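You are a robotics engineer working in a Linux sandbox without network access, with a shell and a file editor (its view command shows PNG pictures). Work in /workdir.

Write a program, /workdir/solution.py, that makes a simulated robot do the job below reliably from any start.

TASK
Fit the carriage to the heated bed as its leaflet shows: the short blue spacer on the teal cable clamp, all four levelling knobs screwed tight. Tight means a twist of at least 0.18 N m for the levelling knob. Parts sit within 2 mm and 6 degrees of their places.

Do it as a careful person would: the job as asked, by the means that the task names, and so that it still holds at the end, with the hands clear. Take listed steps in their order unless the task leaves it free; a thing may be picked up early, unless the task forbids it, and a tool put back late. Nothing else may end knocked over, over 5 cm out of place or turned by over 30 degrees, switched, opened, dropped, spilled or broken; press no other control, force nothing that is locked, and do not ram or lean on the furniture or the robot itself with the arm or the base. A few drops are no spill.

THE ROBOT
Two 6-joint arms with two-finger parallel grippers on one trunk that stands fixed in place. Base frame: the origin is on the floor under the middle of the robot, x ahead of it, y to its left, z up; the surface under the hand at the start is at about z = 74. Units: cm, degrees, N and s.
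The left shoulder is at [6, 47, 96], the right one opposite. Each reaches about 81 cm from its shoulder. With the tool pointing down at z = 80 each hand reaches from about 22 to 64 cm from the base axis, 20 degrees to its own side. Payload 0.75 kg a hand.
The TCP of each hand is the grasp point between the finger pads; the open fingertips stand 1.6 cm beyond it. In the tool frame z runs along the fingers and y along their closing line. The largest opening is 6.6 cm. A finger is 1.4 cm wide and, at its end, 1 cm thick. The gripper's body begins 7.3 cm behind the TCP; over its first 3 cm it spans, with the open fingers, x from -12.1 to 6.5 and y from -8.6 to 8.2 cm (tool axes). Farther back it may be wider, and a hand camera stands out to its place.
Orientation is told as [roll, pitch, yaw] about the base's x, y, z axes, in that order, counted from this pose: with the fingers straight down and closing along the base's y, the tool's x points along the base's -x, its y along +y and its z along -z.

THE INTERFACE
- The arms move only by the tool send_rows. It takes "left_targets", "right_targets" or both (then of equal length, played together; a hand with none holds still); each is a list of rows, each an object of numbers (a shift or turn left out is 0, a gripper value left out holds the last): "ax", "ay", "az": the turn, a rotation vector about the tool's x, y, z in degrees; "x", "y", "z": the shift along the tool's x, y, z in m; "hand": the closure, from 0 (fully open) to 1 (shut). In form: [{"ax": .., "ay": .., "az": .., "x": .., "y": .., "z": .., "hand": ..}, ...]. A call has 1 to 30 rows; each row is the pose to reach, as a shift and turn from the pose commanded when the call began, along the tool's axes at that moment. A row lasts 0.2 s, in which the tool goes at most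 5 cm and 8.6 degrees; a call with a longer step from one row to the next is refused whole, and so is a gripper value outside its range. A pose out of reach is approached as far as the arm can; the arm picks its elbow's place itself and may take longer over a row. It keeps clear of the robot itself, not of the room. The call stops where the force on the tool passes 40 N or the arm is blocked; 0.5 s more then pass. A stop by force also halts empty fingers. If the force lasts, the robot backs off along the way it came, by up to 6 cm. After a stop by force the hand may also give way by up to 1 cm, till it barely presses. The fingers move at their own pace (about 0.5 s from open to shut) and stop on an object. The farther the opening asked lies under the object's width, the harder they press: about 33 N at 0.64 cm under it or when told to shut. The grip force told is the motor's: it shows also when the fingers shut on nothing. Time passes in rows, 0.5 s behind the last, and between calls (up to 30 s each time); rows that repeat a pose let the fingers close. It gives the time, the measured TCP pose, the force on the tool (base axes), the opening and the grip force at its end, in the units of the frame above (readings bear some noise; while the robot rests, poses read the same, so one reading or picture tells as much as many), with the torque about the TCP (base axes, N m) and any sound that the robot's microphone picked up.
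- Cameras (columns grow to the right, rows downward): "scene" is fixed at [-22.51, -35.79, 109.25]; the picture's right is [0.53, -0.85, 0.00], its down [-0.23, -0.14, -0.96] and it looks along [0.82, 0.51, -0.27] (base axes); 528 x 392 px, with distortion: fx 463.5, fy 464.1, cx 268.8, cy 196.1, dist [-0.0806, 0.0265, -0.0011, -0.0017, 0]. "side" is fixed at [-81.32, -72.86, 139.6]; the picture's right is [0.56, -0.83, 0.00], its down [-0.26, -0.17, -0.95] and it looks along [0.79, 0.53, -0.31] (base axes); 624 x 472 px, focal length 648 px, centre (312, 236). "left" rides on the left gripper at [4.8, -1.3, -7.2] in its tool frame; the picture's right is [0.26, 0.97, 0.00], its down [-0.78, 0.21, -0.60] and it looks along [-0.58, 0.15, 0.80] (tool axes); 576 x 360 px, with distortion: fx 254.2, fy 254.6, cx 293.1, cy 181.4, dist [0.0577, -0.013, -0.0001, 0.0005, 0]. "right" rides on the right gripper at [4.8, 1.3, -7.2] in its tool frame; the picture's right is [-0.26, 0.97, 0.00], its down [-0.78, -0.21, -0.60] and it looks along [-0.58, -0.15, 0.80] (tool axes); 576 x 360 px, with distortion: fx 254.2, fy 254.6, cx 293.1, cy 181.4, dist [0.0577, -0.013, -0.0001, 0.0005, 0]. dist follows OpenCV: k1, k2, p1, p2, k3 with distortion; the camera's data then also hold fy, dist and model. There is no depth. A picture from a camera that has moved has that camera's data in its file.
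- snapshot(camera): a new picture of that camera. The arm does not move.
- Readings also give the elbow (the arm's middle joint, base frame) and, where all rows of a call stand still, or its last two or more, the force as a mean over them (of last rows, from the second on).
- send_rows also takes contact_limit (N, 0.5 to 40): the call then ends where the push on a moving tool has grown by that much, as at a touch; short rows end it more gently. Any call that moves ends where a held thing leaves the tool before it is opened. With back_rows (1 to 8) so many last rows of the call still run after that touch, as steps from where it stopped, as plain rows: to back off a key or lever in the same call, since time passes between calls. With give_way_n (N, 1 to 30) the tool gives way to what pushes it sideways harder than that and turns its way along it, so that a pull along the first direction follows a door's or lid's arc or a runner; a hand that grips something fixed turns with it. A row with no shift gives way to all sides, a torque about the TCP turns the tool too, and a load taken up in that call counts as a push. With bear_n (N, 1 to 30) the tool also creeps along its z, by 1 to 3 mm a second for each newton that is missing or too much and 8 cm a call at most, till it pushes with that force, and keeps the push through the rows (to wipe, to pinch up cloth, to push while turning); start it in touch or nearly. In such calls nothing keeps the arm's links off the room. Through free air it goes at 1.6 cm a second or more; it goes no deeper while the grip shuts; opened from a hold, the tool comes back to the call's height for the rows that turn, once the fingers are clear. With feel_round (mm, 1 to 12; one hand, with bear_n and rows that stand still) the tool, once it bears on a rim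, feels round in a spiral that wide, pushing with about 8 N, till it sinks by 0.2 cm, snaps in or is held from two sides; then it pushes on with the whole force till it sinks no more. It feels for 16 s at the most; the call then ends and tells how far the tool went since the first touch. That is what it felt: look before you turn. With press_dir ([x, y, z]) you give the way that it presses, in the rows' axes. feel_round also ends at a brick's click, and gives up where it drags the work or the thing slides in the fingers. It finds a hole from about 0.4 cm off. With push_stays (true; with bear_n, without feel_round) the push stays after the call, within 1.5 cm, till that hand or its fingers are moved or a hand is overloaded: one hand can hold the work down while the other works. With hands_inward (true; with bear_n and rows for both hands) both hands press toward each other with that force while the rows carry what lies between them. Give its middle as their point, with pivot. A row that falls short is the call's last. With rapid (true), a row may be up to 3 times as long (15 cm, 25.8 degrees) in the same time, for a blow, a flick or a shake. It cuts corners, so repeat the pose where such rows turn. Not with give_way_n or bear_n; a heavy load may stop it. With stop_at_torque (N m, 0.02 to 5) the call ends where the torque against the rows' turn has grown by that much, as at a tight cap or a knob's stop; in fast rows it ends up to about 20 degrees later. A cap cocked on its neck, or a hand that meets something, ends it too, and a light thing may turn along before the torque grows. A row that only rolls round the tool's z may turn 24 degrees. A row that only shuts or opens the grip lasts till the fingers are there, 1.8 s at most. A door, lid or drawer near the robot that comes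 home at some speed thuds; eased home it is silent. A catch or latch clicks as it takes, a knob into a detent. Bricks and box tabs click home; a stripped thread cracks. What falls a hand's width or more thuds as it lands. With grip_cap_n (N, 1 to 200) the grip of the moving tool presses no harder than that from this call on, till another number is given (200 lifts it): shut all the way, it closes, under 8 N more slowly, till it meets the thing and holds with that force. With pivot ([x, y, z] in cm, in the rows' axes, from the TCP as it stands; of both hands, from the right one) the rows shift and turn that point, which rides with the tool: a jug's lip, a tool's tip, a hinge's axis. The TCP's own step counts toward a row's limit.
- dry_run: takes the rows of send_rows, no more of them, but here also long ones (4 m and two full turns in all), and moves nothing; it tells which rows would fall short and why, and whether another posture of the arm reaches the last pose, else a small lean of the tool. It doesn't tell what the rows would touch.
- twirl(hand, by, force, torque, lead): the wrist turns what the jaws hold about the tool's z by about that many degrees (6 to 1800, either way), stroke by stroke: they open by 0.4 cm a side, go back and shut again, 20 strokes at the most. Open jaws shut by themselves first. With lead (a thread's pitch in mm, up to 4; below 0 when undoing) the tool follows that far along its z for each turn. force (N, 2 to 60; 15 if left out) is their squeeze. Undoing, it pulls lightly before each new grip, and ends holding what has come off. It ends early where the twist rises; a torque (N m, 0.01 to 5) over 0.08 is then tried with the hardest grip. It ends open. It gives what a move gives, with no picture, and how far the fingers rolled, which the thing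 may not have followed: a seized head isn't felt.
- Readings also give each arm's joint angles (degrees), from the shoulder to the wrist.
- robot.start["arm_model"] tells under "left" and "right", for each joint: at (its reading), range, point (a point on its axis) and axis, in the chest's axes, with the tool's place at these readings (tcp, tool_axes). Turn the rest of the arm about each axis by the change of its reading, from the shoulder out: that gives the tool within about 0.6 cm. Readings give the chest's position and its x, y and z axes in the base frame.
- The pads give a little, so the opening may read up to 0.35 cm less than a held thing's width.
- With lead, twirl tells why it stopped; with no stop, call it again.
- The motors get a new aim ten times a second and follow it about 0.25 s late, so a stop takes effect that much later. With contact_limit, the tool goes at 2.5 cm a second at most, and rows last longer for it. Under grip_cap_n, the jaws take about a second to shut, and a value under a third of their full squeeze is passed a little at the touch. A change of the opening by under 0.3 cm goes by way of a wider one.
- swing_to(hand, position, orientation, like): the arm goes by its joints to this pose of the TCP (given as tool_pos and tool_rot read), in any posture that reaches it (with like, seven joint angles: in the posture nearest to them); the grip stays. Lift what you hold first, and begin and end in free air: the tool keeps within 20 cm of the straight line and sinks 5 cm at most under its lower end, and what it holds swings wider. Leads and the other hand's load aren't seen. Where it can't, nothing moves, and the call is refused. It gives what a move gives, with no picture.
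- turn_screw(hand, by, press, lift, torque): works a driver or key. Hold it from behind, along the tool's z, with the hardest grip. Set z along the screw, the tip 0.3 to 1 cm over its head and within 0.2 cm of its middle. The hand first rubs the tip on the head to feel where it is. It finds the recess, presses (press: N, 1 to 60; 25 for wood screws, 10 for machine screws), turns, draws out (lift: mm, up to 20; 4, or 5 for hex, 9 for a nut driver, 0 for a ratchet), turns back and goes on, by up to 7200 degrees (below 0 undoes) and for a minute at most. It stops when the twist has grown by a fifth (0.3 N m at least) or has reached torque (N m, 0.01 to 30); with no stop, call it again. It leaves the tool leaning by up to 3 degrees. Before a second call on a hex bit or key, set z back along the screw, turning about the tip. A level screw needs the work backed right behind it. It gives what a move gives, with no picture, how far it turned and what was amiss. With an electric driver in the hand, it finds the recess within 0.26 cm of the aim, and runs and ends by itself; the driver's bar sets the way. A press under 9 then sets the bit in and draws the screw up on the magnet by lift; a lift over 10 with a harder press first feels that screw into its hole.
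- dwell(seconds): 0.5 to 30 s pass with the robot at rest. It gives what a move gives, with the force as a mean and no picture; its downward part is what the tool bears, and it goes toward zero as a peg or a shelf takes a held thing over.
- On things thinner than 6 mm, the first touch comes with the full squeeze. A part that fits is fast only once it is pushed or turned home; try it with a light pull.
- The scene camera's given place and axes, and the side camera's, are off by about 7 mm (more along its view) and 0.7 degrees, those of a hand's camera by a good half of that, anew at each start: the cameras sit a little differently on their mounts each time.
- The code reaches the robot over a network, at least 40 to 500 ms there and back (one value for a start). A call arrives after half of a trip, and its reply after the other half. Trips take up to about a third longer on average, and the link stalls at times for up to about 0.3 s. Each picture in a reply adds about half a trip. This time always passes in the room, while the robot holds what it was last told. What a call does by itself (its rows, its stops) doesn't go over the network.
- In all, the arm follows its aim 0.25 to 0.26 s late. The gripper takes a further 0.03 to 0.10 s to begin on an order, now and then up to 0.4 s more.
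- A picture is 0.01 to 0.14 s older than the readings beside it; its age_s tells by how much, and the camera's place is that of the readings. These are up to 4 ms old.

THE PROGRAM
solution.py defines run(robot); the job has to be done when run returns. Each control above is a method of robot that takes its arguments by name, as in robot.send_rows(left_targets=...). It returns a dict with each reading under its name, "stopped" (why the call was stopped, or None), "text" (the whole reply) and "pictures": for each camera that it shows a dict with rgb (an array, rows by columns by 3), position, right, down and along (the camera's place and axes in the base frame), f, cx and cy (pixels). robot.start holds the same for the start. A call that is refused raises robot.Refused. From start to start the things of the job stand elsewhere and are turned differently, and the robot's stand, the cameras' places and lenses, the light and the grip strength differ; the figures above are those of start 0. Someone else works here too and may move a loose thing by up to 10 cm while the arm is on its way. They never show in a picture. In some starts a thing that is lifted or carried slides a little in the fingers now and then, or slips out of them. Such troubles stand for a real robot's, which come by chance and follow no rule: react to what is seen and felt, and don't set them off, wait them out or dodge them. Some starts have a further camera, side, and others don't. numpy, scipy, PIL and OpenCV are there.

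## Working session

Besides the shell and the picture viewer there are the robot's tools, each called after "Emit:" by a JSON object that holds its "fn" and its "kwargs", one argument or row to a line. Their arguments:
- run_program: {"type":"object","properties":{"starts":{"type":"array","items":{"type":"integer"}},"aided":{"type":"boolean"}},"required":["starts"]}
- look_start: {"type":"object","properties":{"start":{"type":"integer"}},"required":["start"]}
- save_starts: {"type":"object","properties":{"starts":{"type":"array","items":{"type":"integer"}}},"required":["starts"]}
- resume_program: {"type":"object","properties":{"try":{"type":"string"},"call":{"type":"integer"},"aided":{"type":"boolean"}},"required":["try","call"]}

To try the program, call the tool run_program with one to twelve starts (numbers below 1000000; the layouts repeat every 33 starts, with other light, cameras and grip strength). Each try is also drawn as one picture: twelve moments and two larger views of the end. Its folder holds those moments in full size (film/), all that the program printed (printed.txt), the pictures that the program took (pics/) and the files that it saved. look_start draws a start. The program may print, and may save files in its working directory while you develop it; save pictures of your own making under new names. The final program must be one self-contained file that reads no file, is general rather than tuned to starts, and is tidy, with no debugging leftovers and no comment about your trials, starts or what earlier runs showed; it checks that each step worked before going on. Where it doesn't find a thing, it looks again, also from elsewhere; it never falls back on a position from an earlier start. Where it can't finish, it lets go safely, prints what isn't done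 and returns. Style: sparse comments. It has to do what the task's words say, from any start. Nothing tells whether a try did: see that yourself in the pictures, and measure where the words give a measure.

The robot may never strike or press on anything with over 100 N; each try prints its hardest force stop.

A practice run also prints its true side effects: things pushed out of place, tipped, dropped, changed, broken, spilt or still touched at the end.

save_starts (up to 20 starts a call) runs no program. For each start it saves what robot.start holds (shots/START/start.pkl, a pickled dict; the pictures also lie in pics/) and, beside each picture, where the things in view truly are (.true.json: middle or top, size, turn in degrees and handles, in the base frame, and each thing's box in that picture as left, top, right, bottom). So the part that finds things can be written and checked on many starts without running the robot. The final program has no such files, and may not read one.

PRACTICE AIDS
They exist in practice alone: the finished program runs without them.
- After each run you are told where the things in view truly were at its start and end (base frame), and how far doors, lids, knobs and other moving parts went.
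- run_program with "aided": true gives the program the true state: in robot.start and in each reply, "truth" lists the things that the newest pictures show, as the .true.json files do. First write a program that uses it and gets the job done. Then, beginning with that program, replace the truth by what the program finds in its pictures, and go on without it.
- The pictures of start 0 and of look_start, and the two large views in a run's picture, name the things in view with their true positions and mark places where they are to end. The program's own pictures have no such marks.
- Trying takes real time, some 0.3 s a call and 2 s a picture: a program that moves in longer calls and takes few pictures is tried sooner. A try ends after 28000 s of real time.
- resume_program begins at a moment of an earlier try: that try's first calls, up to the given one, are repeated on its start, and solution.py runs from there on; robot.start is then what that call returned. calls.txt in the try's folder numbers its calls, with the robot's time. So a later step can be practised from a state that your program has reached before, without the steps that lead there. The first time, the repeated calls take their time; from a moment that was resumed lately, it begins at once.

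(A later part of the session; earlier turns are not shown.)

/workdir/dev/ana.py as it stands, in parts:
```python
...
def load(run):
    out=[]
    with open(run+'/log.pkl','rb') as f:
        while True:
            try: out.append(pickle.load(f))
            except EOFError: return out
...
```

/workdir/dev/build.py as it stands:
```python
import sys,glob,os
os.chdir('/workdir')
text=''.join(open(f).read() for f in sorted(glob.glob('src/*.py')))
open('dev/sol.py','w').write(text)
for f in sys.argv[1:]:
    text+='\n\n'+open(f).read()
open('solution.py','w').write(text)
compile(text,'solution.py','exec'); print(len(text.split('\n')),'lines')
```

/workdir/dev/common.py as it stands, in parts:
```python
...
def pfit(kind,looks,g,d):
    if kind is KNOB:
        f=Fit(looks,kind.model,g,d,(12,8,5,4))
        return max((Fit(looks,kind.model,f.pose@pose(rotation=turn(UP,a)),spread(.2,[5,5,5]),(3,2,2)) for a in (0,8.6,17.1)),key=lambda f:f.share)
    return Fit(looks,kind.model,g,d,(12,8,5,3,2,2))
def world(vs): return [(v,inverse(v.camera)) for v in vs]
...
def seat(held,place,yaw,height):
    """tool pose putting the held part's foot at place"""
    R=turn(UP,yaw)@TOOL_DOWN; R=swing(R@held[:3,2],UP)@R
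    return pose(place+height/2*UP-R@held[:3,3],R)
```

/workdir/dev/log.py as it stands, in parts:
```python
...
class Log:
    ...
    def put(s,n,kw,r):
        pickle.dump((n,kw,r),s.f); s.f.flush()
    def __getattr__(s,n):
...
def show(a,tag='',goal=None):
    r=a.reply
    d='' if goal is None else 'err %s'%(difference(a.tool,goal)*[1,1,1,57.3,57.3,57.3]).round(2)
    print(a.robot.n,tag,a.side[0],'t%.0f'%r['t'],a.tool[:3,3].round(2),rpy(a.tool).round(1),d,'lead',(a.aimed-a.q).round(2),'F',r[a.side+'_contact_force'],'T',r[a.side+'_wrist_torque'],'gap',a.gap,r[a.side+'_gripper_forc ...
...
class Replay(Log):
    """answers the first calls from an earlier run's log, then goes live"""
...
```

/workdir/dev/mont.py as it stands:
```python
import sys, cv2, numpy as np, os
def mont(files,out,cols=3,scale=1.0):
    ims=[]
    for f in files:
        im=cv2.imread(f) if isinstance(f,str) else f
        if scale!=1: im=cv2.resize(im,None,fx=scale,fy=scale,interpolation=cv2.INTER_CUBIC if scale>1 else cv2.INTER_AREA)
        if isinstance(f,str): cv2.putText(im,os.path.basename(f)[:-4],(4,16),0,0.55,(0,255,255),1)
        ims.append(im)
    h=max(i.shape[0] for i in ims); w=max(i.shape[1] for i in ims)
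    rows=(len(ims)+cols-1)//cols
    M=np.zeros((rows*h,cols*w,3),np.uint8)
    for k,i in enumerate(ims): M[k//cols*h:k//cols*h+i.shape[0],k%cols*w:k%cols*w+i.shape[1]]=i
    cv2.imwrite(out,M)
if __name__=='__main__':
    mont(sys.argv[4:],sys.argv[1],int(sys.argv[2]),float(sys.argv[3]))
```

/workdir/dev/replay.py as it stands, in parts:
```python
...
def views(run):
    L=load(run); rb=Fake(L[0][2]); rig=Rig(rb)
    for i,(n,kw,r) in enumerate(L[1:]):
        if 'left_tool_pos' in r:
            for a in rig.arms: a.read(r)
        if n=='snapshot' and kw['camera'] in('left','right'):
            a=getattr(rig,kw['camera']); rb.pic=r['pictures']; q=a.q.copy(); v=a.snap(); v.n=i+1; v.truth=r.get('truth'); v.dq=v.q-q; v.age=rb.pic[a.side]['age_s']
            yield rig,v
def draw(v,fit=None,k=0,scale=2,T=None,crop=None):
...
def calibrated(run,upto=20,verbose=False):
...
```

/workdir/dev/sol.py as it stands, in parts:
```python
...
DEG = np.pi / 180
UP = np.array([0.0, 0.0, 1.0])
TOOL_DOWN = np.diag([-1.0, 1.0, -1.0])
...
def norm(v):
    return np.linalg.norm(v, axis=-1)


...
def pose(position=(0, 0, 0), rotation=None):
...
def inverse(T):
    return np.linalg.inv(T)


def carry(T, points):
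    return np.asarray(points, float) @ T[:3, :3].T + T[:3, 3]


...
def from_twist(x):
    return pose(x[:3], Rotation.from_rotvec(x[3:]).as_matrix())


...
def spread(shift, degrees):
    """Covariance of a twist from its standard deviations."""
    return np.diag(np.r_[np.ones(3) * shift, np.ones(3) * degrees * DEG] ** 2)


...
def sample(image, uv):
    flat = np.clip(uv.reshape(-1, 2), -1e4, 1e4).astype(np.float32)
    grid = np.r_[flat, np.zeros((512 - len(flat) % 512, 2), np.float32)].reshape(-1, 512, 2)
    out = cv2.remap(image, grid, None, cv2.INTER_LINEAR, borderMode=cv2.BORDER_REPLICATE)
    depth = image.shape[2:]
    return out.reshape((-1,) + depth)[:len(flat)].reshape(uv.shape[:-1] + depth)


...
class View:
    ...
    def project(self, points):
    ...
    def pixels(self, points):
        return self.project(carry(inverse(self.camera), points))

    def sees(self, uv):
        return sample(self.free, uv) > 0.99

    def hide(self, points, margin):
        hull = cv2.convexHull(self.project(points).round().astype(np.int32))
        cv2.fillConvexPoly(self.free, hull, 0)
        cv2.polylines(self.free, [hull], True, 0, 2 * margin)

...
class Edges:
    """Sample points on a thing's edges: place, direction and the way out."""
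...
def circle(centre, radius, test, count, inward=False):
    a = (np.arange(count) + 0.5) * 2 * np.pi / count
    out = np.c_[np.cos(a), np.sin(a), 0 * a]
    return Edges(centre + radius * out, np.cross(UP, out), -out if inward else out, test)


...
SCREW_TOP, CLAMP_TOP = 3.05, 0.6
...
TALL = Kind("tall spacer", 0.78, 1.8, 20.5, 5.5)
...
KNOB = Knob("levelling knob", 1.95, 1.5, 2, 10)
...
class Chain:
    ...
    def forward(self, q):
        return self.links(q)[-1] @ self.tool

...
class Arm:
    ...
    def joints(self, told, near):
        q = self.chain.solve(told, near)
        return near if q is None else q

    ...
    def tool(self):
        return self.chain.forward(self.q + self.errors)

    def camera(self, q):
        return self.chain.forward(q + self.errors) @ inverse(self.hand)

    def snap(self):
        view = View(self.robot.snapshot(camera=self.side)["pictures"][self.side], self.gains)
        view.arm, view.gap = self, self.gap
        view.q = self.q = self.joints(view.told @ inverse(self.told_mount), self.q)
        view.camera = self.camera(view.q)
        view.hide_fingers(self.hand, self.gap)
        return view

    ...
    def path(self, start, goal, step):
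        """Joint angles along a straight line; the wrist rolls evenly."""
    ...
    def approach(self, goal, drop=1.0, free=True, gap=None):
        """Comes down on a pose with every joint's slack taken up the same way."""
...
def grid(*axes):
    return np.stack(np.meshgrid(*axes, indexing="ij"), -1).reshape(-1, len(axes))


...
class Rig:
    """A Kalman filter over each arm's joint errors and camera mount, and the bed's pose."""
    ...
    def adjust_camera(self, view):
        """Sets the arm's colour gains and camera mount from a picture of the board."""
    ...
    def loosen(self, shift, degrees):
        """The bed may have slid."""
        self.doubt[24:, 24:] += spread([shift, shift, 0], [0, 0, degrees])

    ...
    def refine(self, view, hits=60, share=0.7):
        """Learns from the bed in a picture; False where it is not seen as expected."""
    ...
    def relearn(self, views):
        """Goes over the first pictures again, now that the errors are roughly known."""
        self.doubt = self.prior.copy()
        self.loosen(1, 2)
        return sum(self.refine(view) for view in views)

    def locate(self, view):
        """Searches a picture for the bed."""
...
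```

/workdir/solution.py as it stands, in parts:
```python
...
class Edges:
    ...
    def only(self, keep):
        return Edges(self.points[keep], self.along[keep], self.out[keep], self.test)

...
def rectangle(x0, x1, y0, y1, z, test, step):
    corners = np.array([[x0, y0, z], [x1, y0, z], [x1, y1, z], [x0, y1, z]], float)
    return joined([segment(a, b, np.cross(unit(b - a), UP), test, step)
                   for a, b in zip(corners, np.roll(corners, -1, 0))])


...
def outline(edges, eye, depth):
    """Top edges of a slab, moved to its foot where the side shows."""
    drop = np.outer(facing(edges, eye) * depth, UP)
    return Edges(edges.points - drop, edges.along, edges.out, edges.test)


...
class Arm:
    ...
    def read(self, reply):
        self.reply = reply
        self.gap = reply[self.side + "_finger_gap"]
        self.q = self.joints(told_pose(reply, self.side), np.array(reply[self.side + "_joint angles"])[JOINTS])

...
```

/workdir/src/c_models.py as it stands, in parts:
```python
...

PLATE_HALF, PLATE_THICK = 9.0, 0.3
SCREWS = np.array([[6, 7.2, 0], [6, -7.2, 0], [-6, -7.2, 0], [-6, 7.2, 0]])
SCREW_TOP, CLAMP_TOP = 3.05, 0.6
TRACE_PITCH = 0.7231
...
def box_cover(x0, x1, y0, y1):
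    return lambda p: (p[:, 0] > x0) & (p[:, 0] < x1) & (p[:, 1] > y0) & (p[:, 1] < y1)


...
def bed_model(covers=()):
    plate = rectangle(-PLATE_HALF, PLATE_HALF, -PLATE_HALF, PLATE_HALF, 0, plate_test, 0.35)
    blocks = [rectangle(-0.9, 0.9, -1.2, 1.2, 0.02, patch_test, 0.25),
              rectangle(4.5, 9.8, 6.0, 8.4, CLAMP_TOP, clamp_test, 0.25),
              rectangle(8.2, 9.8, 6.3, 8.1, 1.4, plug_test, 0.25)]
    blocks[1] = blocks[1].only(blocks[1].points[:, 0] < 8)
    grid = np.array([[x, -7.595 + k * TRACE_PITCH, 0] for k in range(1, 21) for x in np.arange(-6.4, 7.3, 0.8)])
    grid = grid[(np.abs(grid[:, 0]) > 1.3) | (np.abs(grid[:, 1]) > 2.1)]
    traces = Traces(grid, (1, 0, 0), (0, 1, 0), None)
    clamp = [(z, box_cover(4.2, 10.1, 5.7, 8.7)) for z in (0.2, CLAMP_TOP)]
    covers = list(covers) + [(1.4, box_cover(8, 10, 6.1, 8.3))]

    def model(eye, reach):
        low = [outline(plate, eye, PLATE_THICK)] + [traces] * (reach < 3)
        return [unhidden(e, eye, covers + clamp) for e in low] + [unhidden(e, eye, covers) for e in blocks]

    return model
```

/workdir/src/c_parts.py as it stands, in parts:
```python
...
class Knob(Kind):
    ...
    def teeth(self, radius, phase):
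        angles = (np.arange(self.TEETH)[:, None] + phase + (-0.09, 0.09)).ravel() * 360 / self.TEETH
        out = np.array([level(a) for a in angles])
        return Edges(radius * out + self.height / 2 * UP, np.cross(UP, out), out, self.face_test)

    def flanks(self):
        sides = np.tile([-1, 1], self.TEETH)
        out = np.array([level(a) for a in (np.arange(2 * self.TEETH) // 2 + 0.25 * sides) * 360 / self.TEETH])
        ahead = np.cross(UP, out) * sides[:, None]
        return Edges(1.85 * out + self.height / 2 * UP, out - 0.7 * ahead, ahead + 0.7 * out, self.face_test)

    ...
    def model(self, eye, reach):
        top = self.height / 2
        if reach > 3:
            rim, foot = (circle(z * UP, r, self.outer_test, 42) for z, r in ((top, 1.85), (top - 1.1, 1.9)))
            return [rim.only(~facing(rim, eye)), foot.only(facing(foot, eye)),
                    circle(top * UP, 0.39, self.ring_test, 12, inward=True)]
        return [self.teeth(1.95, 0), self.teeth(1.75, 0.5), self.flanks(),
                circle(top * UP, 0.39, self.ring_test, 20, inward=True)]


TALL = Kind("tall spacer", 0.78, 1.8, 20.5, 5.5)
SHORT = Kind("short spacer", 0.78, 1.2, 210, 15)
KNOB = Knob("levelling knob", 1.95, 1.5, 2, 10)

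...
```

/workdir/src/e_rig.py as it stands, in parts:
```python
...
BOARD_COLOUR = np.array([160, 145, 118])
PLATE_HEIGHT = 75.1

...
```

View /workdir/tmp/o.png

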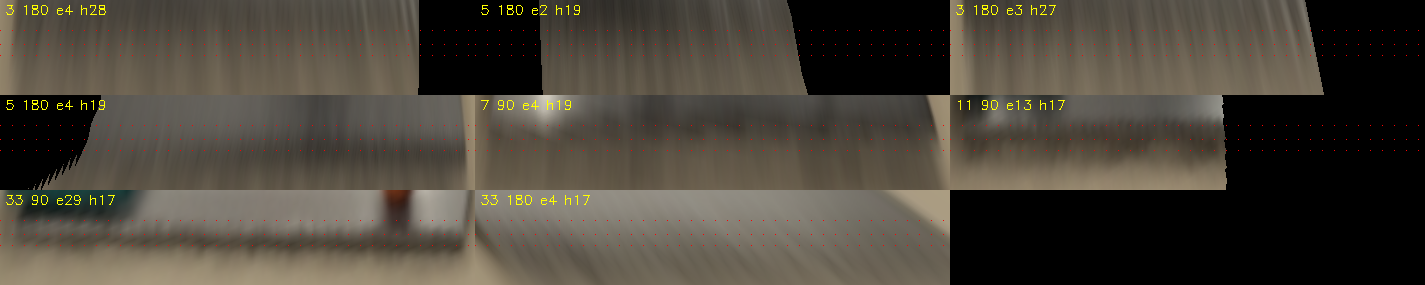

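```bash
cd /workdir; python3 - <<'EOF'
import re
t=open('src/c_models.py').read()
t=t.replace("PLATE_HALF, PLATE_THICK = 9.0, 0.3\n","PLATE_HALF = 9.01\n").replace("SCREW_TOP, CLAMP_TOP = 3.05, 0.6","SCREW_TOP, CLAMP_TOP = 2.85, 0.6")
t=t.replace("rectangle(4.5, 9.8, 6.0, 8.4, CLAMP_TOP","rectangle(4.8, 9.8, 6.01, 8.39, CLAMP_TOP").replace("rectangle(8.2, 9.8, 6.3, 8.1, 1.4","rectangle(8.2, 9.75, 6.3, 8.1, 1.42").replace("-7.595 +","-7.62 +").replace("box_cover(4.2, 10.1","box_cover(4.5, 10.1")
t=t.replace("""        low = [outline(plate, eye, PLATE_THICK)] + [traces] * (reach < 3)
""","""        sharp = ((eye - plate.points) * plate.out).sum(1) < (0.25 if reach < 5 else 5) * eye[2]
        low = [outline(plate.only(sharp), eye, 0.1)] + [traces] * (reach < 3)
""")
open('src/c_models.py','w').write(t)
t=open('src/e_rig.py').read().replace("PLATE_HEIGHT = 75.1","PLATE_HEIGHT = 75.3"); open('src/e_rig.py','w').write(t)
EOF
python3 dev/build.py; cat runs/010_start0/printed.txt | cut -c1-150 | head -50; sed -n '/^def run/,$p' runs/010_start0/solution.py
```

```text
894 lines
[{'name': 'tall spacer', 'centre': [64.5, 18.8, 75.7], 'size': [1.6, 1.6, 1.8], 'yaw': 18.0, 'tilt': 0, 'foot_top_z': [74.8, 76.6]}, {'name': 'tall sp
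cam True True 227 0.926530612244898
left True 410 0.93 [ 0.49 -0.2   0.26  2.35 -0.78  5.87] [45.96  4.65 75.15]
left True 314 0.84 [ 0.94 -0.39  0.33  2.7  -0.82  5.2 ] [45.49  3.96 75.26]
left True 411 0.98 [ 0.59 -0.15 -0.44  2.72 -0.16  4.98] [45.75  4.17 75.46]
cam True True 234 0.9435483870967742
right True 283 0.87 [-0.04 -0.15 -0.1  -0.14  0.39 -0.55] [46.28  5.57 75.44]
right True 424 0.91 [-0.07  0.23 -0.58 -0.31  0.12  0.34] [46.84  5.58 75.36]
right True 410 0.97 [-0.32  0.33 -0.74 -0.32  0.22  0.28] [46.95  5.43 75.37]
off [ 0.45 -0.07  0.27]
[-0.01 -0.04 -0.16  0.    0.   -0.  ]
[ 0.41 -0.41  1.15 -0.02 -0.02  0.01]
35 shut l t70 [53.06 18.71 77.18] [-0.3 -0.5  0.4]  lead [ 0.07  0.15  1.06  0.2  -0.27 -0.19] F [0.7, 0.9, 0.1] T [-0.09, -0.31, -0.06] gap 0.01 23.6
37 lift l t73 [52.67 18.99 82.42] [0.2 0.6 0.1]  lead [-0.08 -2.13 -0.33 -0.18  0.34 -0.18] F [-0.2, -0.4, -4.8] T [-0.13, -0.29, 0.02] gap 0.01 23.7 
True 111
[-0.03  0.23 -0.41  0.01  0.01 -0.  ]
[-0.02  0.18 -0.16  0.    0.   -0.  ]
[-0.14  0.19 -0.09  0.01  0.01 -0.  ]
45 in l t88 [41.29 12.92 79.59] [ 0.6  0.5 -0.2] err [-0.14  0.19 -0.79  0.59  0.5  -0.17] lead [ 0.14  0.24  0.7   0.27 -1.05  0.26] F [-1.8, 2.0, 2.
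47 dn l t91 [41.36 12.81 77.33] [ 0.4  0.4 -0.2] err [-0.08  0.08 -3.05  0.43  0.37 -0.15] lead [-0.01  0.08  0.88  0.22 -0.87 -0.04] F [-0.3, -0.5, 3
def run(robot):
    robot=Log(robot); rig=Rig(robot); L,R=rig.arms
    print(robot.start['truth'][:2])
    calibrate(rig)
    off=rig.bed[:3,3]-(46.5,5.5,75.1); print('off',off)
    pickle.dump((rig.bed,rig.doubt,[(a.errors,a.hand,a.gains) for a in rig.arms]),open('cal.pkl','wb'))
    # knob close-ups
    k=np.array([36.2,35.1,74.8])+off
    for h,yaw in ((10,0),(5,0),(5,-70)):
        L.move(down(k+(0,0,h),yaw)); L.snap()
    L.move(down(k+(0,0,12)))
    sp=np.array([52,18.9,74.8])+off
    L.move(down(sp+(0.35,0,10))); L.snap()
    L.move(down(sp+(0.35,0,5.5)),gap=3.6); L.snap()
    g=down(sp+(0.35,0,1.95))
    print(L.approach(shifted(g,2.2*UP))); L.snap()
    print(L.approach(g,2.2)); L.snap()
    L.fingers(0); show(L,'shut'); L.snap()
    L.move(shifted(g,6*UP),step=1.5); show(L,'lift'); L.snap()
    tip=carry(rig.bed,(-6,7.2,3.05))
    g=down(tip+(0.35,0,1.95))
    L.move(shifted(g,3*UP)); v=L.snap(); print(rig.refine(v),rig.fit.hits)
    print(L.approach(shifted(g,0.5*UP))); L.snap()
    print(L.approach(shifted(g,0.5*UP))); L.snap()
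    print(L.approach(shifted(g,-0.7*UP),1.2,free=False)); show(L,'in',g); L.snap()
    L.move(shifted(g,-2.9*UP),step=.4); show(L,'dn',g); L.snap()
    L.fingers(3); L.move(shifted(g,4*UP),step=1); L.snap()
    L.move(down((33,27,100)),gap=6.6)
    c=np.array([40.6,-15.4,76.7])+off
    for d,yaw in (((-6,0,18),0),((-4,0,13),27),((0,0,9),27),((0,0,9),117),((0,0,6),117),((0,0,12),-63)):
        R.move(down(c+d,yaw)); R.snap()
```

```bash
cd /workdir; cat > tmp/k4.py <<'EOF'
import sys; sys.path.insert(0,'/workdir/dev')
from replay import *
exec(open('/workdir/dev/common.py').read())
rig,V=calibrated('runs/011_start0',upto=32,verbose=False)
print(rig.bed[:3,3],rig.left.errors); off=rig.bed[:3,3]-(46.5,5.5,75.3)
V={v.n:v for v in V}
p=np.array([36.2,35.1,75.55])+off
f=pfit(KNOB,world([V[33],V[35]]),pose(p),spread(.5,[2,2,1])); print(f.pose[:3,3]-off,f.pose[:3,2],f.hits,f.share)
for n in (33,35):
    g=pfit(KNOB,world([V[n]]),pose(p),spread(.5,[2,2,1])); print(n,g.pose[:3,3]-off,g.hits,g.share,norm(g.pose[:3,3]-V[n].camera[:3,3])/norm(f.pose[:3,3]-V[n].camera[:3,3]))
p=np.array([52,18.9,75.7])+off
f=pfit(TALL,world([V[11],V[13]]),pose(p),spread(.5,[2,2,1])); print(f.pose[:3,3]-off,f.pose[:3,2],f.hits,f.share)
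for n in (11,13):
    g=pfit(TALL,world([V[n]]),pose(p),spread(.5,[2,2,1])); print(n,g.pose[:3,3]-off,g.hits,g.share,norm(g.pose[:3,3]-V[n].camera[:3,3])/norm(f.pose[:3,3]-V[n].camera[:3,3]))
v=V[46]; A=v.arm
h=pfit(KNOB,[(v,A.hand)],pose((0,0,1.05),TOOL_DOWN),spread([.2,.2,.2],[4,4,1]))
T=A.hand@h.pose
s=np.arange(-2.4,2.4,.008); P=grid(s,s,[.75]); im=sample(v.rgb,v.project(carry(T,P))).reshape(len(s),len(s),3)
im=np.uint8(np.clip(im*1.3,0,255))[:,:,::-1].copy()
for r in (1.95,1.75,.39): cv2.circle(im,(300,300),int(r/.008),(0,255,0),1)
im2=cv2.resize(draw(v,None,scale=1,crop=((290,145),75)),(600,600),interpolation=cv2.INTER_CUBIC)
cv2.imwrite('tmp/o.png',np.hstack([im,im2]))
EOF
python3 tmp/k4.py
```

```text
[46.26  4.54 75.21] [-0.08  0.27 -0.69  2.87 -0.17  4.09]
[36.72 35.32 75.68] [-0.06  0.05  1.  ] 166 0.7980769230769231
33 [36.62 35.51 76.02] 101 0.9711538461538461 0.9787439100763634
35 [36.55 35.28 76.06] 104 1.0 0.9718528905247327
[52.08 18.91 75.77] [-0.   -0.01  1.  ] 130 0.9285714285714286
11 [52.09 18.88 75.73] 67 0.9571428571428572 1.0025638847458898
13 [52.14 18.93 75.59] 65 0.9285714285714286 1.0130456333335722
```

View /workdir/tmp/o.png

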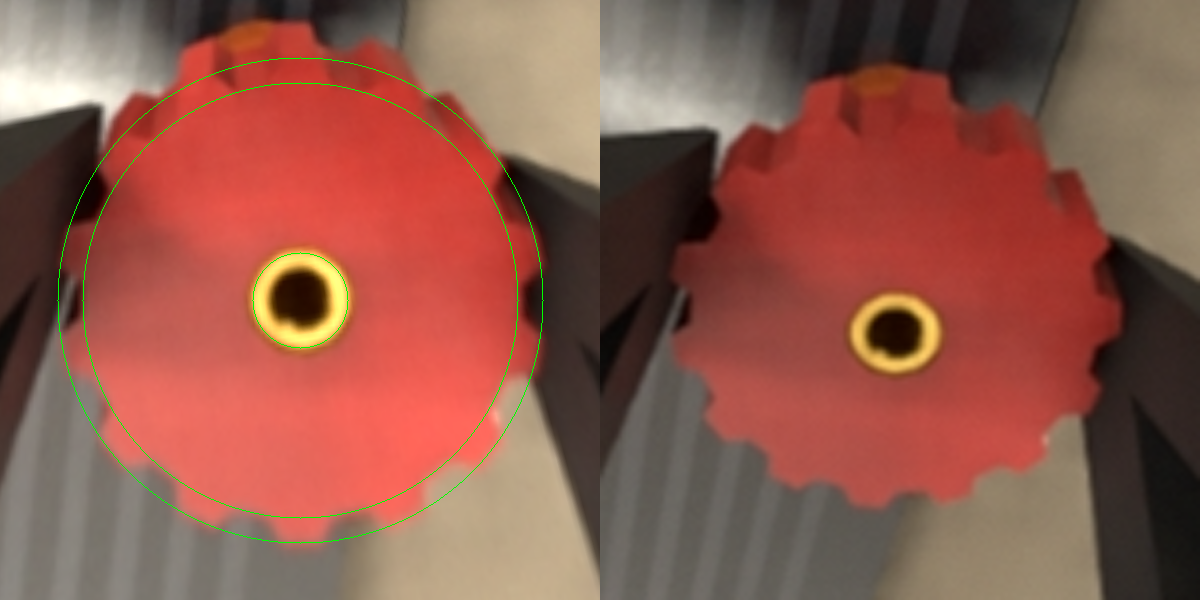

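```bash
cd /workdir; python3 - <<'EOF'
t=open('src/c_parts.py').read()
t=t.replace("Edges(1.85 * out","Edges(1.9 * out").replace("((top, 1.85), (top - 1.1, 1.9))","((top, 1.9), (top - 1.1, 1.95))").replace("circle(top * UP, 0.39,","circle(top * UP, 0.41,").replace("self.teeth(1.95, 0), self.teeth(1.75, 0.5)","self.teeth(2.0, 0), self.teeth(1.8, 0.5)").replace('Knob("levelling knob", 1.95','Knob("levelling knob", 2.0').replace('spacer", 0.78','spacer", 0.775')
open('src/c_parts.py','w').write(t)
EOF
python3 dev/build.py; python3 tmp/k4.py; cat > tmp/k3.py <<'EOF'
import sys; sys.path.insert(0,'/workdir/dev')
from replay import *
exec(open('/workdir/dev/common.py').read())
first=[]; run=sys.argv[1]; LG=load(run)
for rig,v in views(run):
    A=v.arm
    if v.n==3: rig.adjust_camera(v); rig.locate(v); first.append(v)
    elif v.n<11: rig.refine(v); first.append(v)
    if v.n==9: rig.relearn(first)
    if v.n in(20,22,24,26,28,31,42,44,46,48,51):
        kind=TALL if v.n<40 else KNOB
        h=pfit(kind,[(v,A.hand)],pose((.35*(kind is TALL),0,1.1),TOOL_DOWN),spread([.2,.02,.2],[2,2,1]))
        v.hide(carry(A.hand@h.pose,np.r_[circle(.8*UP,kind.radius,None,20).points,circle(-.8*UP,kind.radius,None,20).points]),3)
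        if v.n==31: rig.loosen(.3,1)
        ok=rig.refine(v); f=rig.fit
        part=inverse(rig.bed)@A.chain.forward(v.q+A.errors)@h.pose
        tr=[(np.array(t['centre'])-(40.5,12.7,75.3),t['tilt']) for t in LG[v.n][2]['truth'] if t['name']==kind.name and t['centre'][0]<42 and t['centre'][1]<14]
        print(v.n,ok,f.hits,round(f.share,2),f.twist[:3],A.errors,rig.bed[:3,3],'held',h.pose[:3,3],'part',part[:3,3]-(-6,7.2,0),part[:3,2],tr)
EOF
python3 tmp/k3.py runs/011_start0
```

```text
894 lines
[46.26  4.54 75.21] [-0.08  0.27 -0.69  2.87 -0.17  4.09]
[36.71 35.31 75.61] [-0.01  0.02  1.  ] 205 0.9855769230769231
33 [36.67 35.35 75.66] 101 0.9711538461538461 0.9965279212257353
35 [36.68 35.31 75.71] 104 1.0 0.9930399969814624
[52.08 18.91 75.78] [ 0.   -0.01  1.  ] 132 0.9428571428571428
11 [52.08 18.91 75.79] 68 0.9714285714285714 0.9989842404980853
13 [52.12 18.92 75.66] 66 0.9428571428571428 1.0086834705290697
20 True 142 0.96 [ 0.09  0.01 -0.02] [ 0.29  0.16 -0.57  2.76 -0.33  4.35] [46.    4.34 75.25] held [0.41 0.01 1.19] part [-0.01  0.08  6.75] [-0.    0.02  1.  ] [(array([0. , 0.1, 6.7]), 1)]
22 True 111 0.93 [ 0.03 -0.02  0.  ] [ 0.29  0.18 -0.48  2.75 -0.43  4.34] [46.01  4.35 75.2 ] held [0.42 0.01 1.17] part [ 0.01 -0.03  4.55] [-0.01  0.02  1.  ] [(array([0. , 0. , 4.5]), 2)]
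24 True 110 0.95 [ 0.01 -0.02  0.01] [ 0.28  0.2  -0.47  2.76 -0.45  4.34] [46.01  4.35 75.18] held [0.42 0.01 1.17] part [-0.08  0.    4.41] [-0.    0.02  1.  ] [(array([0. , 0. , 4.4]), 2)]
26 True 97 0.93 [ 0.    0.   -0.01] [ 0.28  0.19 -0.46  2.76 -0.44  4.34] [46.    4.35 75.18] held [0.42 0.01 1.14] part [ 0.05 -0.04  3.68] [0.   0.01 1.  ] [(array([0.1, 0. , 3.6]), 2)]
28 True 90 0.93 [ 0.04 -0.03  0.  ] [ 0.3   0.26 -0.42  2.76 -0.54  4.34] [46.    4.34 75.1 ] held [0.57 0.01 0.93] part [-0.09 -0.06  2.48] [0.04 0.03 1.  ] [(array([0.1, 0. , 2.3]), 6)]
31 True 214 0.96 [ 0.04 -0.01 -0.01] [ 0.29  0.27 -0.44  2.78 -0.53  4.35] [46.05  4.32 75.1 ] held [ 0.54 -0.    1.17] part [-0.18 -0.02  7.  ] [0.01 0.04 1.  ] [(array([ 0. , -0.1,  0.9]), 0)]
42 True 170 0.96 [ 0.01 -0.02 -0.01] [ 0.28  0.28 -0.46  2.79 -0.52  4.34] [46.06  4.31 75.1 ] held [-0.02  0.02  1.1 ] part [0.12 0.06 6.48] [0.01 0.   1.  ] [(array([0.2, 0. , 6.4]), 1)]
44 True 147 0.93 [-0.03  0.03  0.01] [ 0.27  0.23 -0.48  2.8  -0.46  4.33] [46.04  4.33 75.15] held [-0.02  0.02  1.11] part [0.24 0.17 4.  ] [ 0.01 -0.    1.  ] [(array([0.3, 0.1, 3.9]), 1)]
46 True 157 0.96 [ 0.  0. -0.] [ 0.27  0.23 -0.48  2.81 -0.46  4.33] [46.04  4.32 75.15] held [-0.02  0.02  1.11] part [0.14 0.07 4.07] [ 0.01 -0.    1.  ] [(array([0.2, 0. , 4. ]), 1)]
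48 True 154 0.95 [ 0.03  0.02 -0.01] [ 0.29  0.23 -0.48  2.81 -0.45  4.32] [46.04  4.33 75.14] held [0.09 0.02 1.11] part [-0.03  0.    3.39] [-0.    0.01  1.  ] [(array([0.1, 0. , 3.4]), 0)]
```

```bash
cd /workdir; cat > dev/exp7.py <<'EOF'
def restore(robot,run,upto):
    robot=Replay(robot,run,upto); rig=Rig(robot); first=[]
    for n,kw,r in robot.old[1:]:
        if n=='snapshot':
            A=getattr(rig,kw['camera']); v=A.snap()
            if robot.n==3: rig.adjust_camera(v); rig.locate(v); first.append(v)
            elif robot.n<11: rig.refine(v); first.append(v)
            if robot.n==9: rig.relearn(first)
            if robot.n==31: rig.loosen(.3,1)
            if robot.n in (20,22,31,42,44): rig.refine(v,share=.6)
        else:
            getattr(robot,n)(**kw)
            for A in rig.arms:
                A.read(r)
                if A.side+'_targets' in kw:
                    t=kw[A.side+'_targets'][-1]; A.aim=A.aim@from_twist(np.array([t[k] for k in ("x","y","z","ax","ay","az")])*np.repeat([100,DEG],3)); A.aimed=A.joints(A.aim,A.q)
    return robot,rig
def run(robot):
    robot,rig=restore(robot,'011_start0',45); L,R=rig.arms
    def look(tag):
        v=L.snap(); h=pfit(KNOB,[(v,L.hand)],pose((0,0,1.1),TOOL_DOWN),spread([.2,.02,.2],[2,2,1]))
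        v.hide(carry(L.hand@h.pose,np.r_[circle(.8*UP,2,None,20).points,circle(-.8*UP,2,None,20).points]),3)
        ok=rig.refine(v); part=inverse(rig.bed)@L.tool@h.pose
        tr=[(t['name'][:4],t['centre'],t['yaw'],t['tilt']) for t in robot.last.get('truth',[]) if t['name']=='heated bed' or (t['name']=='levelling knob' and t['centre'][1]<20)]
        print('  ',tag,ok,rig.fit.hits,'held',h.pose[:3,3],h.hits,'part',part[:3,3]-(-6,7.2,0),part[:3,2],tr)
        return h.pose,part[:3,3]-(-6,7.2,0)
    def goal(h): return seat(pose(held[:3,3],TOOL_DOWN),carry(rig.bed,(-6,7.2,SCREW_TOP+h)),0,1.5)
    held,e=look('start')
    for k in range(6):
        print(L.approach(goal(.35))); held,e=look('above')
        if norm(e[:2])<.09: break
    L.approach(goal(-.55),1.0,free=False); g=goal(0); show(L,'on',g); held,e=look('on')
    def roll(to,down=0,**kw):
        deg=L.aimed[5]-to; n=int(abs(deg)/23.5)+1
        rows=[dict(az=deg*k/n,z=down*k/n/100) for k in range(1,n+1)]
        L.read(robot.send_rows(left_targets=rows,**kw))
        L.aim=L.aim@from_twist(np.r_[0,0,down,0,0,deg*DEG]); L.aimed=L.joints(L.aim,L.q)
    def grip(gap):
        L.read(robot.send_rows(left_targets=[dict(hand=float(1-gap/6.6))]))
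    roll(165); show(L,'back',g); rig.loosen(.2,.5); look('back')
    for k in range(17):
        roll(-165,0.064,stop_at_torque=.2); show(L,'roll',g); st=L.reply['stopped']; print(L.q[5])
        if k<2 or k%4==0 or st: rig.loosen(.2,.5); look('rolled')
        if st: break
        grip(4.9); show(L,'open',g)
        roll(165)
        grip(0); show(L,'shut',g)
        if L.gap<3: break
EOF
sed -i 's/pickle.dump((n,kw,r),s.f); s.f.flush()/pickle.dump((n,kw,r),s.f); s.f.flush(); s.last=r/' dev/log.py
python3 dev/build.py dev/log.py dev/common.py dev/exp7.py
```

```text
1012 lines
```

Emit:
{"fn": "resume_program", "kwargs": {
  "try": "011_start0",
  "call": 45,
  "aided": true
}}

```text
start 0: the program ran to its end; ended at 184 s after 38 calls; force stops 0; side effects: hb knob3 is still touched; picture: runs/013_start0/film.png
truly, at the start (base frame, cm): tall spacer middle [64.5, 18.8, 75.7], turned 18.0 degrees; tall spacer middle [59.0, 7.3, 75.7], turned 90.0 degrees; tall spacer middle [52.0, 18.9, 75.7], turned 91.0 degrees; short spacer middle [55.0, 29.6, 75.4], turned -34.0 degrees; bed carriage middle [40.6, -15.4, 76.7], turned 117.0 degrees; levelling knob middle [48.8, 38.3, 75.5], turned 53.0 degrees; levelling knob middle [57.0, 35.1, 75.5], turned -138.0 degrees; levelling knob middle [70.0, 32.5, 74.8], turned -86.0 degrees; levelling knob middle [36.2, 35.1, 75.5], turned -125.0 degrees; heated bed middle [46.9, 5.5, 76.5], turned -90.0 degrees; heated bed kit board middle [49.0, 5.5, 74.9], turned -90.0 degrees
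truly, at the end (base frame, cm): tall spacer middle [64.5, 18.8, 75.7], turned 18.0 degrees; tall spacer middle [62.6, 12.9, 75.7], turned -92.0 degrees; tall spacer middle [40.1, 12.9, 76.2], turned 121.0 degrees; short spacer middle [55.0, 29.6, 75.4], turned -34.0 degrees; bed carriage middle [40.6, -15.4, 76.7], turned 117.0 degrees; levelling knob middle [48.8, 38.3, 75.5], turned 53.0 degrees; levelling knob middle [57.0, 35.1, 75.5], turned -138.0 degrees; levelling knob middle [70.0, 32.5, 74.8], turned -86.0 degrees; levelling knob middle [40.0, 12.9, 78.3], turned -85.0 degrees; heated bed middle [49.3, 10.4, 76.5], turned -57.0 degrees; heated bed kit board middle [49.0, 5.5, 74.9], turned -90.0 degrees; heated bed leaflet middle [82.8, 3.5, 87.3], turned -102.0 degrees
 0.01] gap 3.69 33.3  
-164.1664871651709
70 open l t152 [39.69 11.56 78.87] [ -0.1  -0.4 153.1] err [ -0.33  -0.01  -1.21   0.46  -0.32 153.07] lead [-0.14  0.03  0.24  0.35 -0.18 -0.21] F [2.4, -3.3, 2.1] T [0.23, 0.15, -0.01] gap 4.89 0.1  
72 shut l t157 [39.69 11.64 78.86] [  0.2  -0.6 122.4] err [ -0.33   0.07  -1.22   0.74  -0.08 122.45] lead [-0.02  0.    0.27  0.19 -0.37  0.6 ] F [-1.9, 1.5, 3.7] T [0.28, -0.22, -0.08] gap 3.63 33.0  
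73 roll l t162 [39.59 11.47 78.81] [ -0.2  -0.4 153.3] err [ -0.44  -0.1   -1.26   0.44  -0.46 153.27] lead [-0.34  0.03  0.27  0.45 -0.25 -0.67] F [-3.7, 1.5, 1.3] T [0.07, -0.56, 0.06] gap 3.63 32.4  
-164.31530089964104
   rolled False 2 held [0.12 0.04 0.52] 59 part [-0.6  -0.09  3.01] [ 0.03 -0.01  1.  ] [('leve', [40.1, 12.5, 78.4], 80.0, 0), ('heat', [49.7, 12.1, 76.5], -44.0, 0)]
75 open l t164 [39.72 11.58 78.81] [ -0.2  -0.5 153.1] err [ -0.3    0.01  -1.27   0.59  -0.36 153.07] lead [-0.09 -0.04  0.37  0.32 -0.35 -0.14] F [-3.8, 3.6, 1.6] T [0.01, -0.08, -0.01] gap 4.88 0.1  
77 shut l t169 [39.73 11.57 78.8 ] [  0.1  -0.6 122.8] err [ -0.29  -0.    -1.28   0.7   -0.17 122.84] lead [-0.08 -0.12  0.51  0.29 -0.48  0.09] F [-1.4, 1.1, 3.6] T [-0.05, 0.1, -0.05] gap 3.7 33.0  
78 roll l t173 [39.68 11.5  78.76] [ -0.2  -0.4 153.2] err [ -0.35  -0.07  -1.31   0.43  -0.46 153.17] lead [-0.24 -0.02  0.4   0.45 -0.33 -0.47] F [-2.5, 0.4, 2.6] T [0.36, -0.41, 0.08] gap 3.69 32.4  
-164.51216061015748
79 open l t175 [39.76 11.6  78.74] [ -0.3  -0.5 153.1] err [ -0.26   0.03  -1.33   0.55  -0.49 153.07] lead [-0.08 -0.07  0.45  0.43 -0.41 -0.2 ] F [0.8, -2.1, 2.2] T [0.21, 0.15, -0.02] gap 4.87 0.1  
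81 shut l t180 [39.71 11.57 78.7 ] [  0.1  -0.6 123. ] err [ -0.31  -0.    -1.38   0.71  -0.18 123.05] lead [-0.1  -0.14  0.47  0.28 -0.43 -0.13] F [-2.5, 0.2, 3.2] T [-0.05, 0.12, 0.0] gap 3.69 32.8  
82 roll l t183 [39.75 11.56 78.67] [ -0.1   0.4 -72.7] err [ -0.28  -0.01  -1.41   0.13   0.38 -72.75] lead [  -0.11   -0.03    0.33    0.4    -0.26 -134.4 ] F [1.0, -1.0, -2.4] T [-0.02, 0.12, -0.28] gap 3.68 33.0 stopped in row 11 (left hand): the torque grew by the amount asked; the commanded pose is now the measured one ['stopped in row 11 (left hand): the torque grew by the amount asked; the commanded pose is now the measured one']
-30.5849730873324
   rolled False 12 held [0.3  0.04 0.34] 67 part [-0.59  0.16  3.01] [-0.   -0.01  1.  ] [('leve', [40.0, 12.9, 78.3], -85.0, 0), ('heat', [49.3, 10.4, 76.5], -57.0, 0)]
```

```bash
cd /workdir; cut -c1-250 runs/013_start0/printed.txt | sed 's/lead \[[^]]*\]//'
```

```text
   start True 156 held [-0.1   0.03  1.14] 68 part [0.18 0.1  3.9 ] [ 0.01 -0.05  1.  ] [('leve', [40.7, 12.8, 79.2], -126.0, 3), ('heat', [46.9, 5.5, 76.5], -90.0, 0)]
[ 0.09  0.05 -0.07  0.   -0.    0.  ]
   above True 155 held [-0.12  0.04  1.16] 72 part [0.11 0.06 3.84] [-0.02 -0.02  1.  ] [('leve', [40.7, 12.8, 79.1], -126.0, 2), ('heat', [46.9, 5.5, 76.5], -90.0, 0)]
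[ 0.07 -0.    0.01 -0.   -0.   -0.  ]
   above True 159 held [-0.11  0.04  1.15] 71 part [ 0.04 -0.02  3.96] [-0.02 -0.02  1.  ] [('leve', [40.6, 12.7, 79.2], -126.0, 2), ('heat', [46.9, 5.5, 76.5], -90.0, 0)]
51 on l t108 [40.06 11.63 79.83] [ 0.  0. -0.] err [ 0.04  0.06 -0.25  0.01  0.02 -0.04]  F [-2.4, 3.3, 12.6] T [0.1, 0.34, 0.05] gap 3.76 33.2  
   on True 158 held [-0.1   0.03  1.1 ] 68 part [0.01 0.03 3.39] [-0.01  0.01  1.  ] [('leve', [40.5, 12.7, 78.7], -126.0, 0), ('heat', [46.9, 5.5, 76.5], -90.0, 0)]
53 back l t111 [39.8  11.39 79.47] [ -0.2  -0.  119.8] err [ -0.22  -0.18  -0.61  -0.06  -0.19 119.83]  F [-3.3, 2.5, 6.8] T [0.02, -0.09, -0.77] gap 3.71 27.8  
   back False 3 held [0.04 0.04 0.8 ] 70 part [-0.43 -0.15  3.41] [0. 0. 1.] [('leve', [40.2, 12.5, 78.7], -77.0, 0), ('heat', [49.8, 12.1, 76.5], -44.0, 0)]
55 roll l t116 [39.79 11.42 79.43] [ -0.1  -0.1 153.3] err [ -0.23  -0.15  -0.65   0.11  -0.17 153.35]  F [-0.8, -0.1, 5.1] T [0.55, -0.1, -0.02] gap 3.71 27.9  
-164.41224676136892
   rolled False 2 held [0.06 0.04 0.78] 65 part [-0.43 -0.13  3.35] [-0. -0.  1.] [('leve', [40.2, 12.5, 78.6], -43.0, 0), ('heat', [49.8, 12.1, 76.5], -44.0, 0)]
57 open l t118 [39.8  11.45 79.38] [ -0.   -0.2 152.8] err [ -0.23  -0.12  -0.7    0.24  -0.08 152.85]  F [-1.5, -0.1, 1.8] T [0.04, 0.01, 0.02] gap 4.92 0.1  
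59 shut l t124 [39.79 11.56 79.22] [  0.1  -0.3 122.9] err [ -0.24  -0.01  -0.86   0.33  -0.06 122.94]  F [-4.1, 4.6, 1.3] T [-0.19, -0.26, -0.03] gap 3.69 33.2  
60 roll l t128 [39.73 11.61 79.12] [ -0.2  -0.4 153.6] err [ -0.3    0.04  -0.96   0.46  -0.45 153.66]  F [-5.2, 5.1, 6.3] T [-0.02, -0.47, 0.02] gap 3.68 32.8  
-164.1761661550068
   rolled False 1 held [0.17 0.03 0.56] 63 part [-0.41  0.    3.29] [-0.01 -0.    1.  ] [('leve', [40.2, 12.7, 78.5], -12.0, 0), ('heat', [49.8, 12.2, 76.5], -44.0, 0)]
62 open l t130 [39.72 11.59 79.11] [ -0.1  -0.4 153.2] err [ -0.31   0.02  -0.97   0.48  -0.31 153.26]  F [-0.6, 0.7, 2.5] T [0.2, 0.15, -0.03] gap 4.87 0.1  
64 shut l t136 [39.77 11.56 79.07] [  0.2  -0.4 122.6] err [ -0.25  -0.01  -1.01   0.48  -0.03 122.64]  F [-1.9, 1.9, 4.3] T [0.08, 0.01, -0.07] gap 3.7 32.9  
65 roll l t139 [39.76 11.53 79.06] [ -0.2  -0.3 153.9] err [ -0.27  -0.04  -1.02   0.35  -0.41 153.86]  F [-1.3, 1.9, 0.9] T [0.02, -0.09, 0.06] gap 3.7 33.0  
-163.90949693395513
66 open l t141 [39.76 11.5  79.01] [ -0.1  -0.2 153. ] err [ -0.26  -0.07  -1.07   0.2   -0.23 152.97]  F [2.8, -3.0, 2.0] T [0.22, 0.15, 0.01] gap 4.88 0.1  
68 shut l t146 [39.75 11.61 78.92] [  0.2  -0.4 122.9] err [ -0.27   0.04  -1.16   0.49  -0.04 122.95]  F [2.2, -3.8, 3.3] T [0.25, 0.07, 0.02] gap 3.69 33.1  
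69 roll l t150 [39.71 11.56 78.88] [ -0.2  -0.3 153.6] err [ -0.31  -0.01  -1.19   0.32  -0.42 153.57]  F [-5.0, 4.2, 0.8] T [-0.06, -0.56, 0.01] gap 3.69 33.3  
-164.1664871651709
70 open l t152 [39.69 11.56 78.87] [ -0.1  -0.4 153.1] err [ -0.33  -0.01  -1.21   0.46  -0.32 153.07]  F [2.4, -3.3, 2.1] T [0.23, 0.15, -0.01] gap 4.89 0.1  
72 shut l t157 [39.69 11.64 78.86] [  0.2  -0.6 122.4] err [ -0.33   0.07  -1.22   0.74  -0.08 122.45]  F [-1.9, 1.5, 3.7] T [0.28, -0.22, -0.08] gap 3.63 33.0  
73 roll l t162 [39.59 11.47 78.81] [ -0.2  -0.4 153.3] err [ -0.44  -0.1   -1.26   0.44  -0.46 153.27]  F [-3.7, 1.5, 1.3] T [0.07, -0.56, 0.06] gap 3.63 32.4  
-164.31530089964104
   rolled False 2 held [0.12 0.04 0.52] 59 part [-0.6  -0.09  3.01] [ 0.03 -0.01  1.  ] [('leve', [40.1, 12.5, 78.4], 80.0, 0), ('heat', [49.7, 12.1, 76.5], -44.0, 0)]
75 open l t164 [39.72 11.58 78.81] [ -0.2  -0.5 153.1] err [ -0.3    0.01  -1.27   0.59  -0.36 153.07]  F [-3.8, 3.6, 1.6] T [0.01, -0.08, -0.01] gap 4.88 0.1  
77 shut l t169 [39.73 11.57 78.8 ] [  0.1  -0.6 122.8] err [ -0.29  -0.    -1.28   0.7   -0.17 122.84]  F [-1.4, 1.1, 3.6] T [-0.05, 0.1, -0.05] gap 3.7 33.0  
78 roll l t173 [39.68 11.5  78.76] [ -0.2  -0.4 153.2] err [ -0.35  -0.07  -1.31   0.43  -0.46 153.17]  F [-2.5, 0.4, 2.6] T [0.36, -0.41, 0.08] gap 3.69 32.4  
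-164.51216061015748
79 open l t175 [39.76 11.6  78.74] [ -0.3  -0.5 153.1] err [ -0.26   0.03  -1.33   0.55  -0.49 153.07]  F [0.8, -2.1, 2.2] T [0.21, 0.15, -0.02] gap 4.87 0.1  
81 shut l t180 [39.71 11.57 78.7 ] [  0.1  -0.6 123. ] err [ -0.31  -0.    -1.38   0.71  -0.18 123.05]  F [-2.5, 0.2, 3.2] T [-0.05, 0.12, 0.0] gap 3.69 32.8  
82 roll l t183 [39.75 11.56 78.67] [ -0.1   0.4 -72.7] err [ -0.28  -0.01  -1.41   0.13   0.38 -72.75]  F [1.0, -1.0, -2.4] T [-0.02, 0.12, -0.28] gap 3.68 33.0 stopped in row 11 (left hand): the 
-30.5849730873324
   rolled False 12 held [0.3  0.04 0.34] 67 part [-0.59  0.16  3.01] [-0.   -0.01  1.  ] [('leve', [40.0, 12.9, 78.3], -85.0, 0), ('heat', [49.3, 10.4, 76.5], -57.0, 0)]
```

```bash
cd /workdir; cat > tmp/ortho.py <<'EOF'
import sys; sys.path.insert(0,'/workdir/dev')
from replay import *
rig,V=calibrated('runs/010_start0',upto=20,verbose=True)
ims=[]
for v in [V[4],V[-6],V[-1]]:
    xs=np.arange(20,-20,-.08); ys=np.arange(12,-38,-.08)
    P=carry(rig.bed,grid(xs,ys,[0.5])); uv=v.pixels(P); im=(sample(v.rgb,uv)*v.sees(uv)[:,None]).reshape(len(xs),len(ys),3)
    im=np.uint8(np.clip(im,0,255))[:,:,::-1].copy()
    for y in range(10,-36,-5): cv2.line(im,(int((12-y)/.08),0),(int((12-y)/.08),500),(255,200,0),1); cv2.putText(im,str(y),(int((12-y)/.08),12),0,.4,(0,255,255))
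    for x in range(15,-20,-5): cv2.line(im,(0,int((20-x)/.08)),(700,int((20-x)/.08)),(255,200,0),1); cv2.putText(im,str(x),(0,int((20-x)/.08)),0,.4,(0,255,255))
    ims.append(im)
cv2.imwrite('tmp/o.png',np.hstack(ims))
EOF
python3 tmp/ortho.py; cat > tmp/lay.py <<'EOF'
import json,glob,numpy as np,cv2
im=[]
for s in range(33):
    T={}
    for f in glob.glob(f'shots/{s}/pics/*.true.json'):
        for t in json.load(open(f))['things']: T[(t['name'],tuple(t['centre']))]=t
    I=np.full((330,460,3),255,np.uint8); k=4.6
    P=lambda x,y:(int((55-y)*k),int((85-x)*k))
    for sy in (47,-47): cv2.circle(I,P(6,sy),int(58*k),(200,200,200),1)
    for t in sorted(T.values(),key=lambda t:-t['size'][0]):
        x,y,z=t['centre']; n=t['name']; a=np.radians(t['yaw']); R=np.array([[np.cos(a),-np.sin(a)],[np.sin(a),np.cos(a)]])
        def poly(pts,c): cv2.polylines(I,[np.int32([P(*(R@p+(x,y))) for p in pts])],True,c,1)
        w,h=t['size'][0]/2,t['size'][1]/2
        if n=='bed carriage':
            poly([(-8.3,-7.1),(8.3,-7.1),(8.3,-4.9),(2.5,-4.9),(2.5,4.9),(8.3,4.9),(8.3,7.1),(-8.3,7.1),(-8.3,4.9),(-2.5,4.9),(-2.5,-4.9),(-8.3,-4.9)],(0,0,0))
        elif 'bed' in n: poly([(-w,-h),(w,-h),(w,h),(-w,h)],(0,130,0))
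        else:
            cv2.circle(I,P(x,y),int(w*k),{'tall spacer':(0,140,255),'short spacer':(255,0,0)}.get(n,(0,0,220)),-1)
            if t['tilt']>4: cv2.putText(I,str(t['tilt']),P(x-1,y-2),0,.4,(0,0,0))
    cv2.putText(I,str(s),(5,320),0,.7,(0,0,0)); im.append(I)
im+=[im[0]*0]*2
cv2.imwrite('tmp/lay.png',np.vstack([np.hstack(im[i:i+5]) for i in range(0,35,5)]))
EOF
python3 tmp/lay.py
```

```text
[(0, 3, 'l'), (1, 5, 'l'), (2, 7, 'l'), (3, 9, 'l'), (4, 12, 'r'), (5, 14, 'r'), (6, 16, 'r'), (7, 18, 'r'), (8, 21, 'l'), (9, 23, 'l'), (10, 25, 'l'), (11, 28, 'l'), (12, 30, 'l'), (13, 32, 'l'), (14, 34, 'l'), (15, 36, 'l'), (16, 38, 'l'), (17, 40, 'l'), (18, 42, 'l'), (19, 44, 'l'), (20, 46, 'l'), (21, 48, 'l'), (22, 51, 'l'), (23, 54, 'r'), (24, 56, 'r'), (25, 58, 'r'), (26, 61, 'r'), (27, 63, 'r'), (28, 67, 'r')] [46.74  5.27 75.31] -0.06300006081461941 [array([-0.9 , -0.1 , -0.21,  2.69, -0.39,  3.86]), array([-0.46, -0.16,  0.23, -0.15,  0.13, -1.02])]
```

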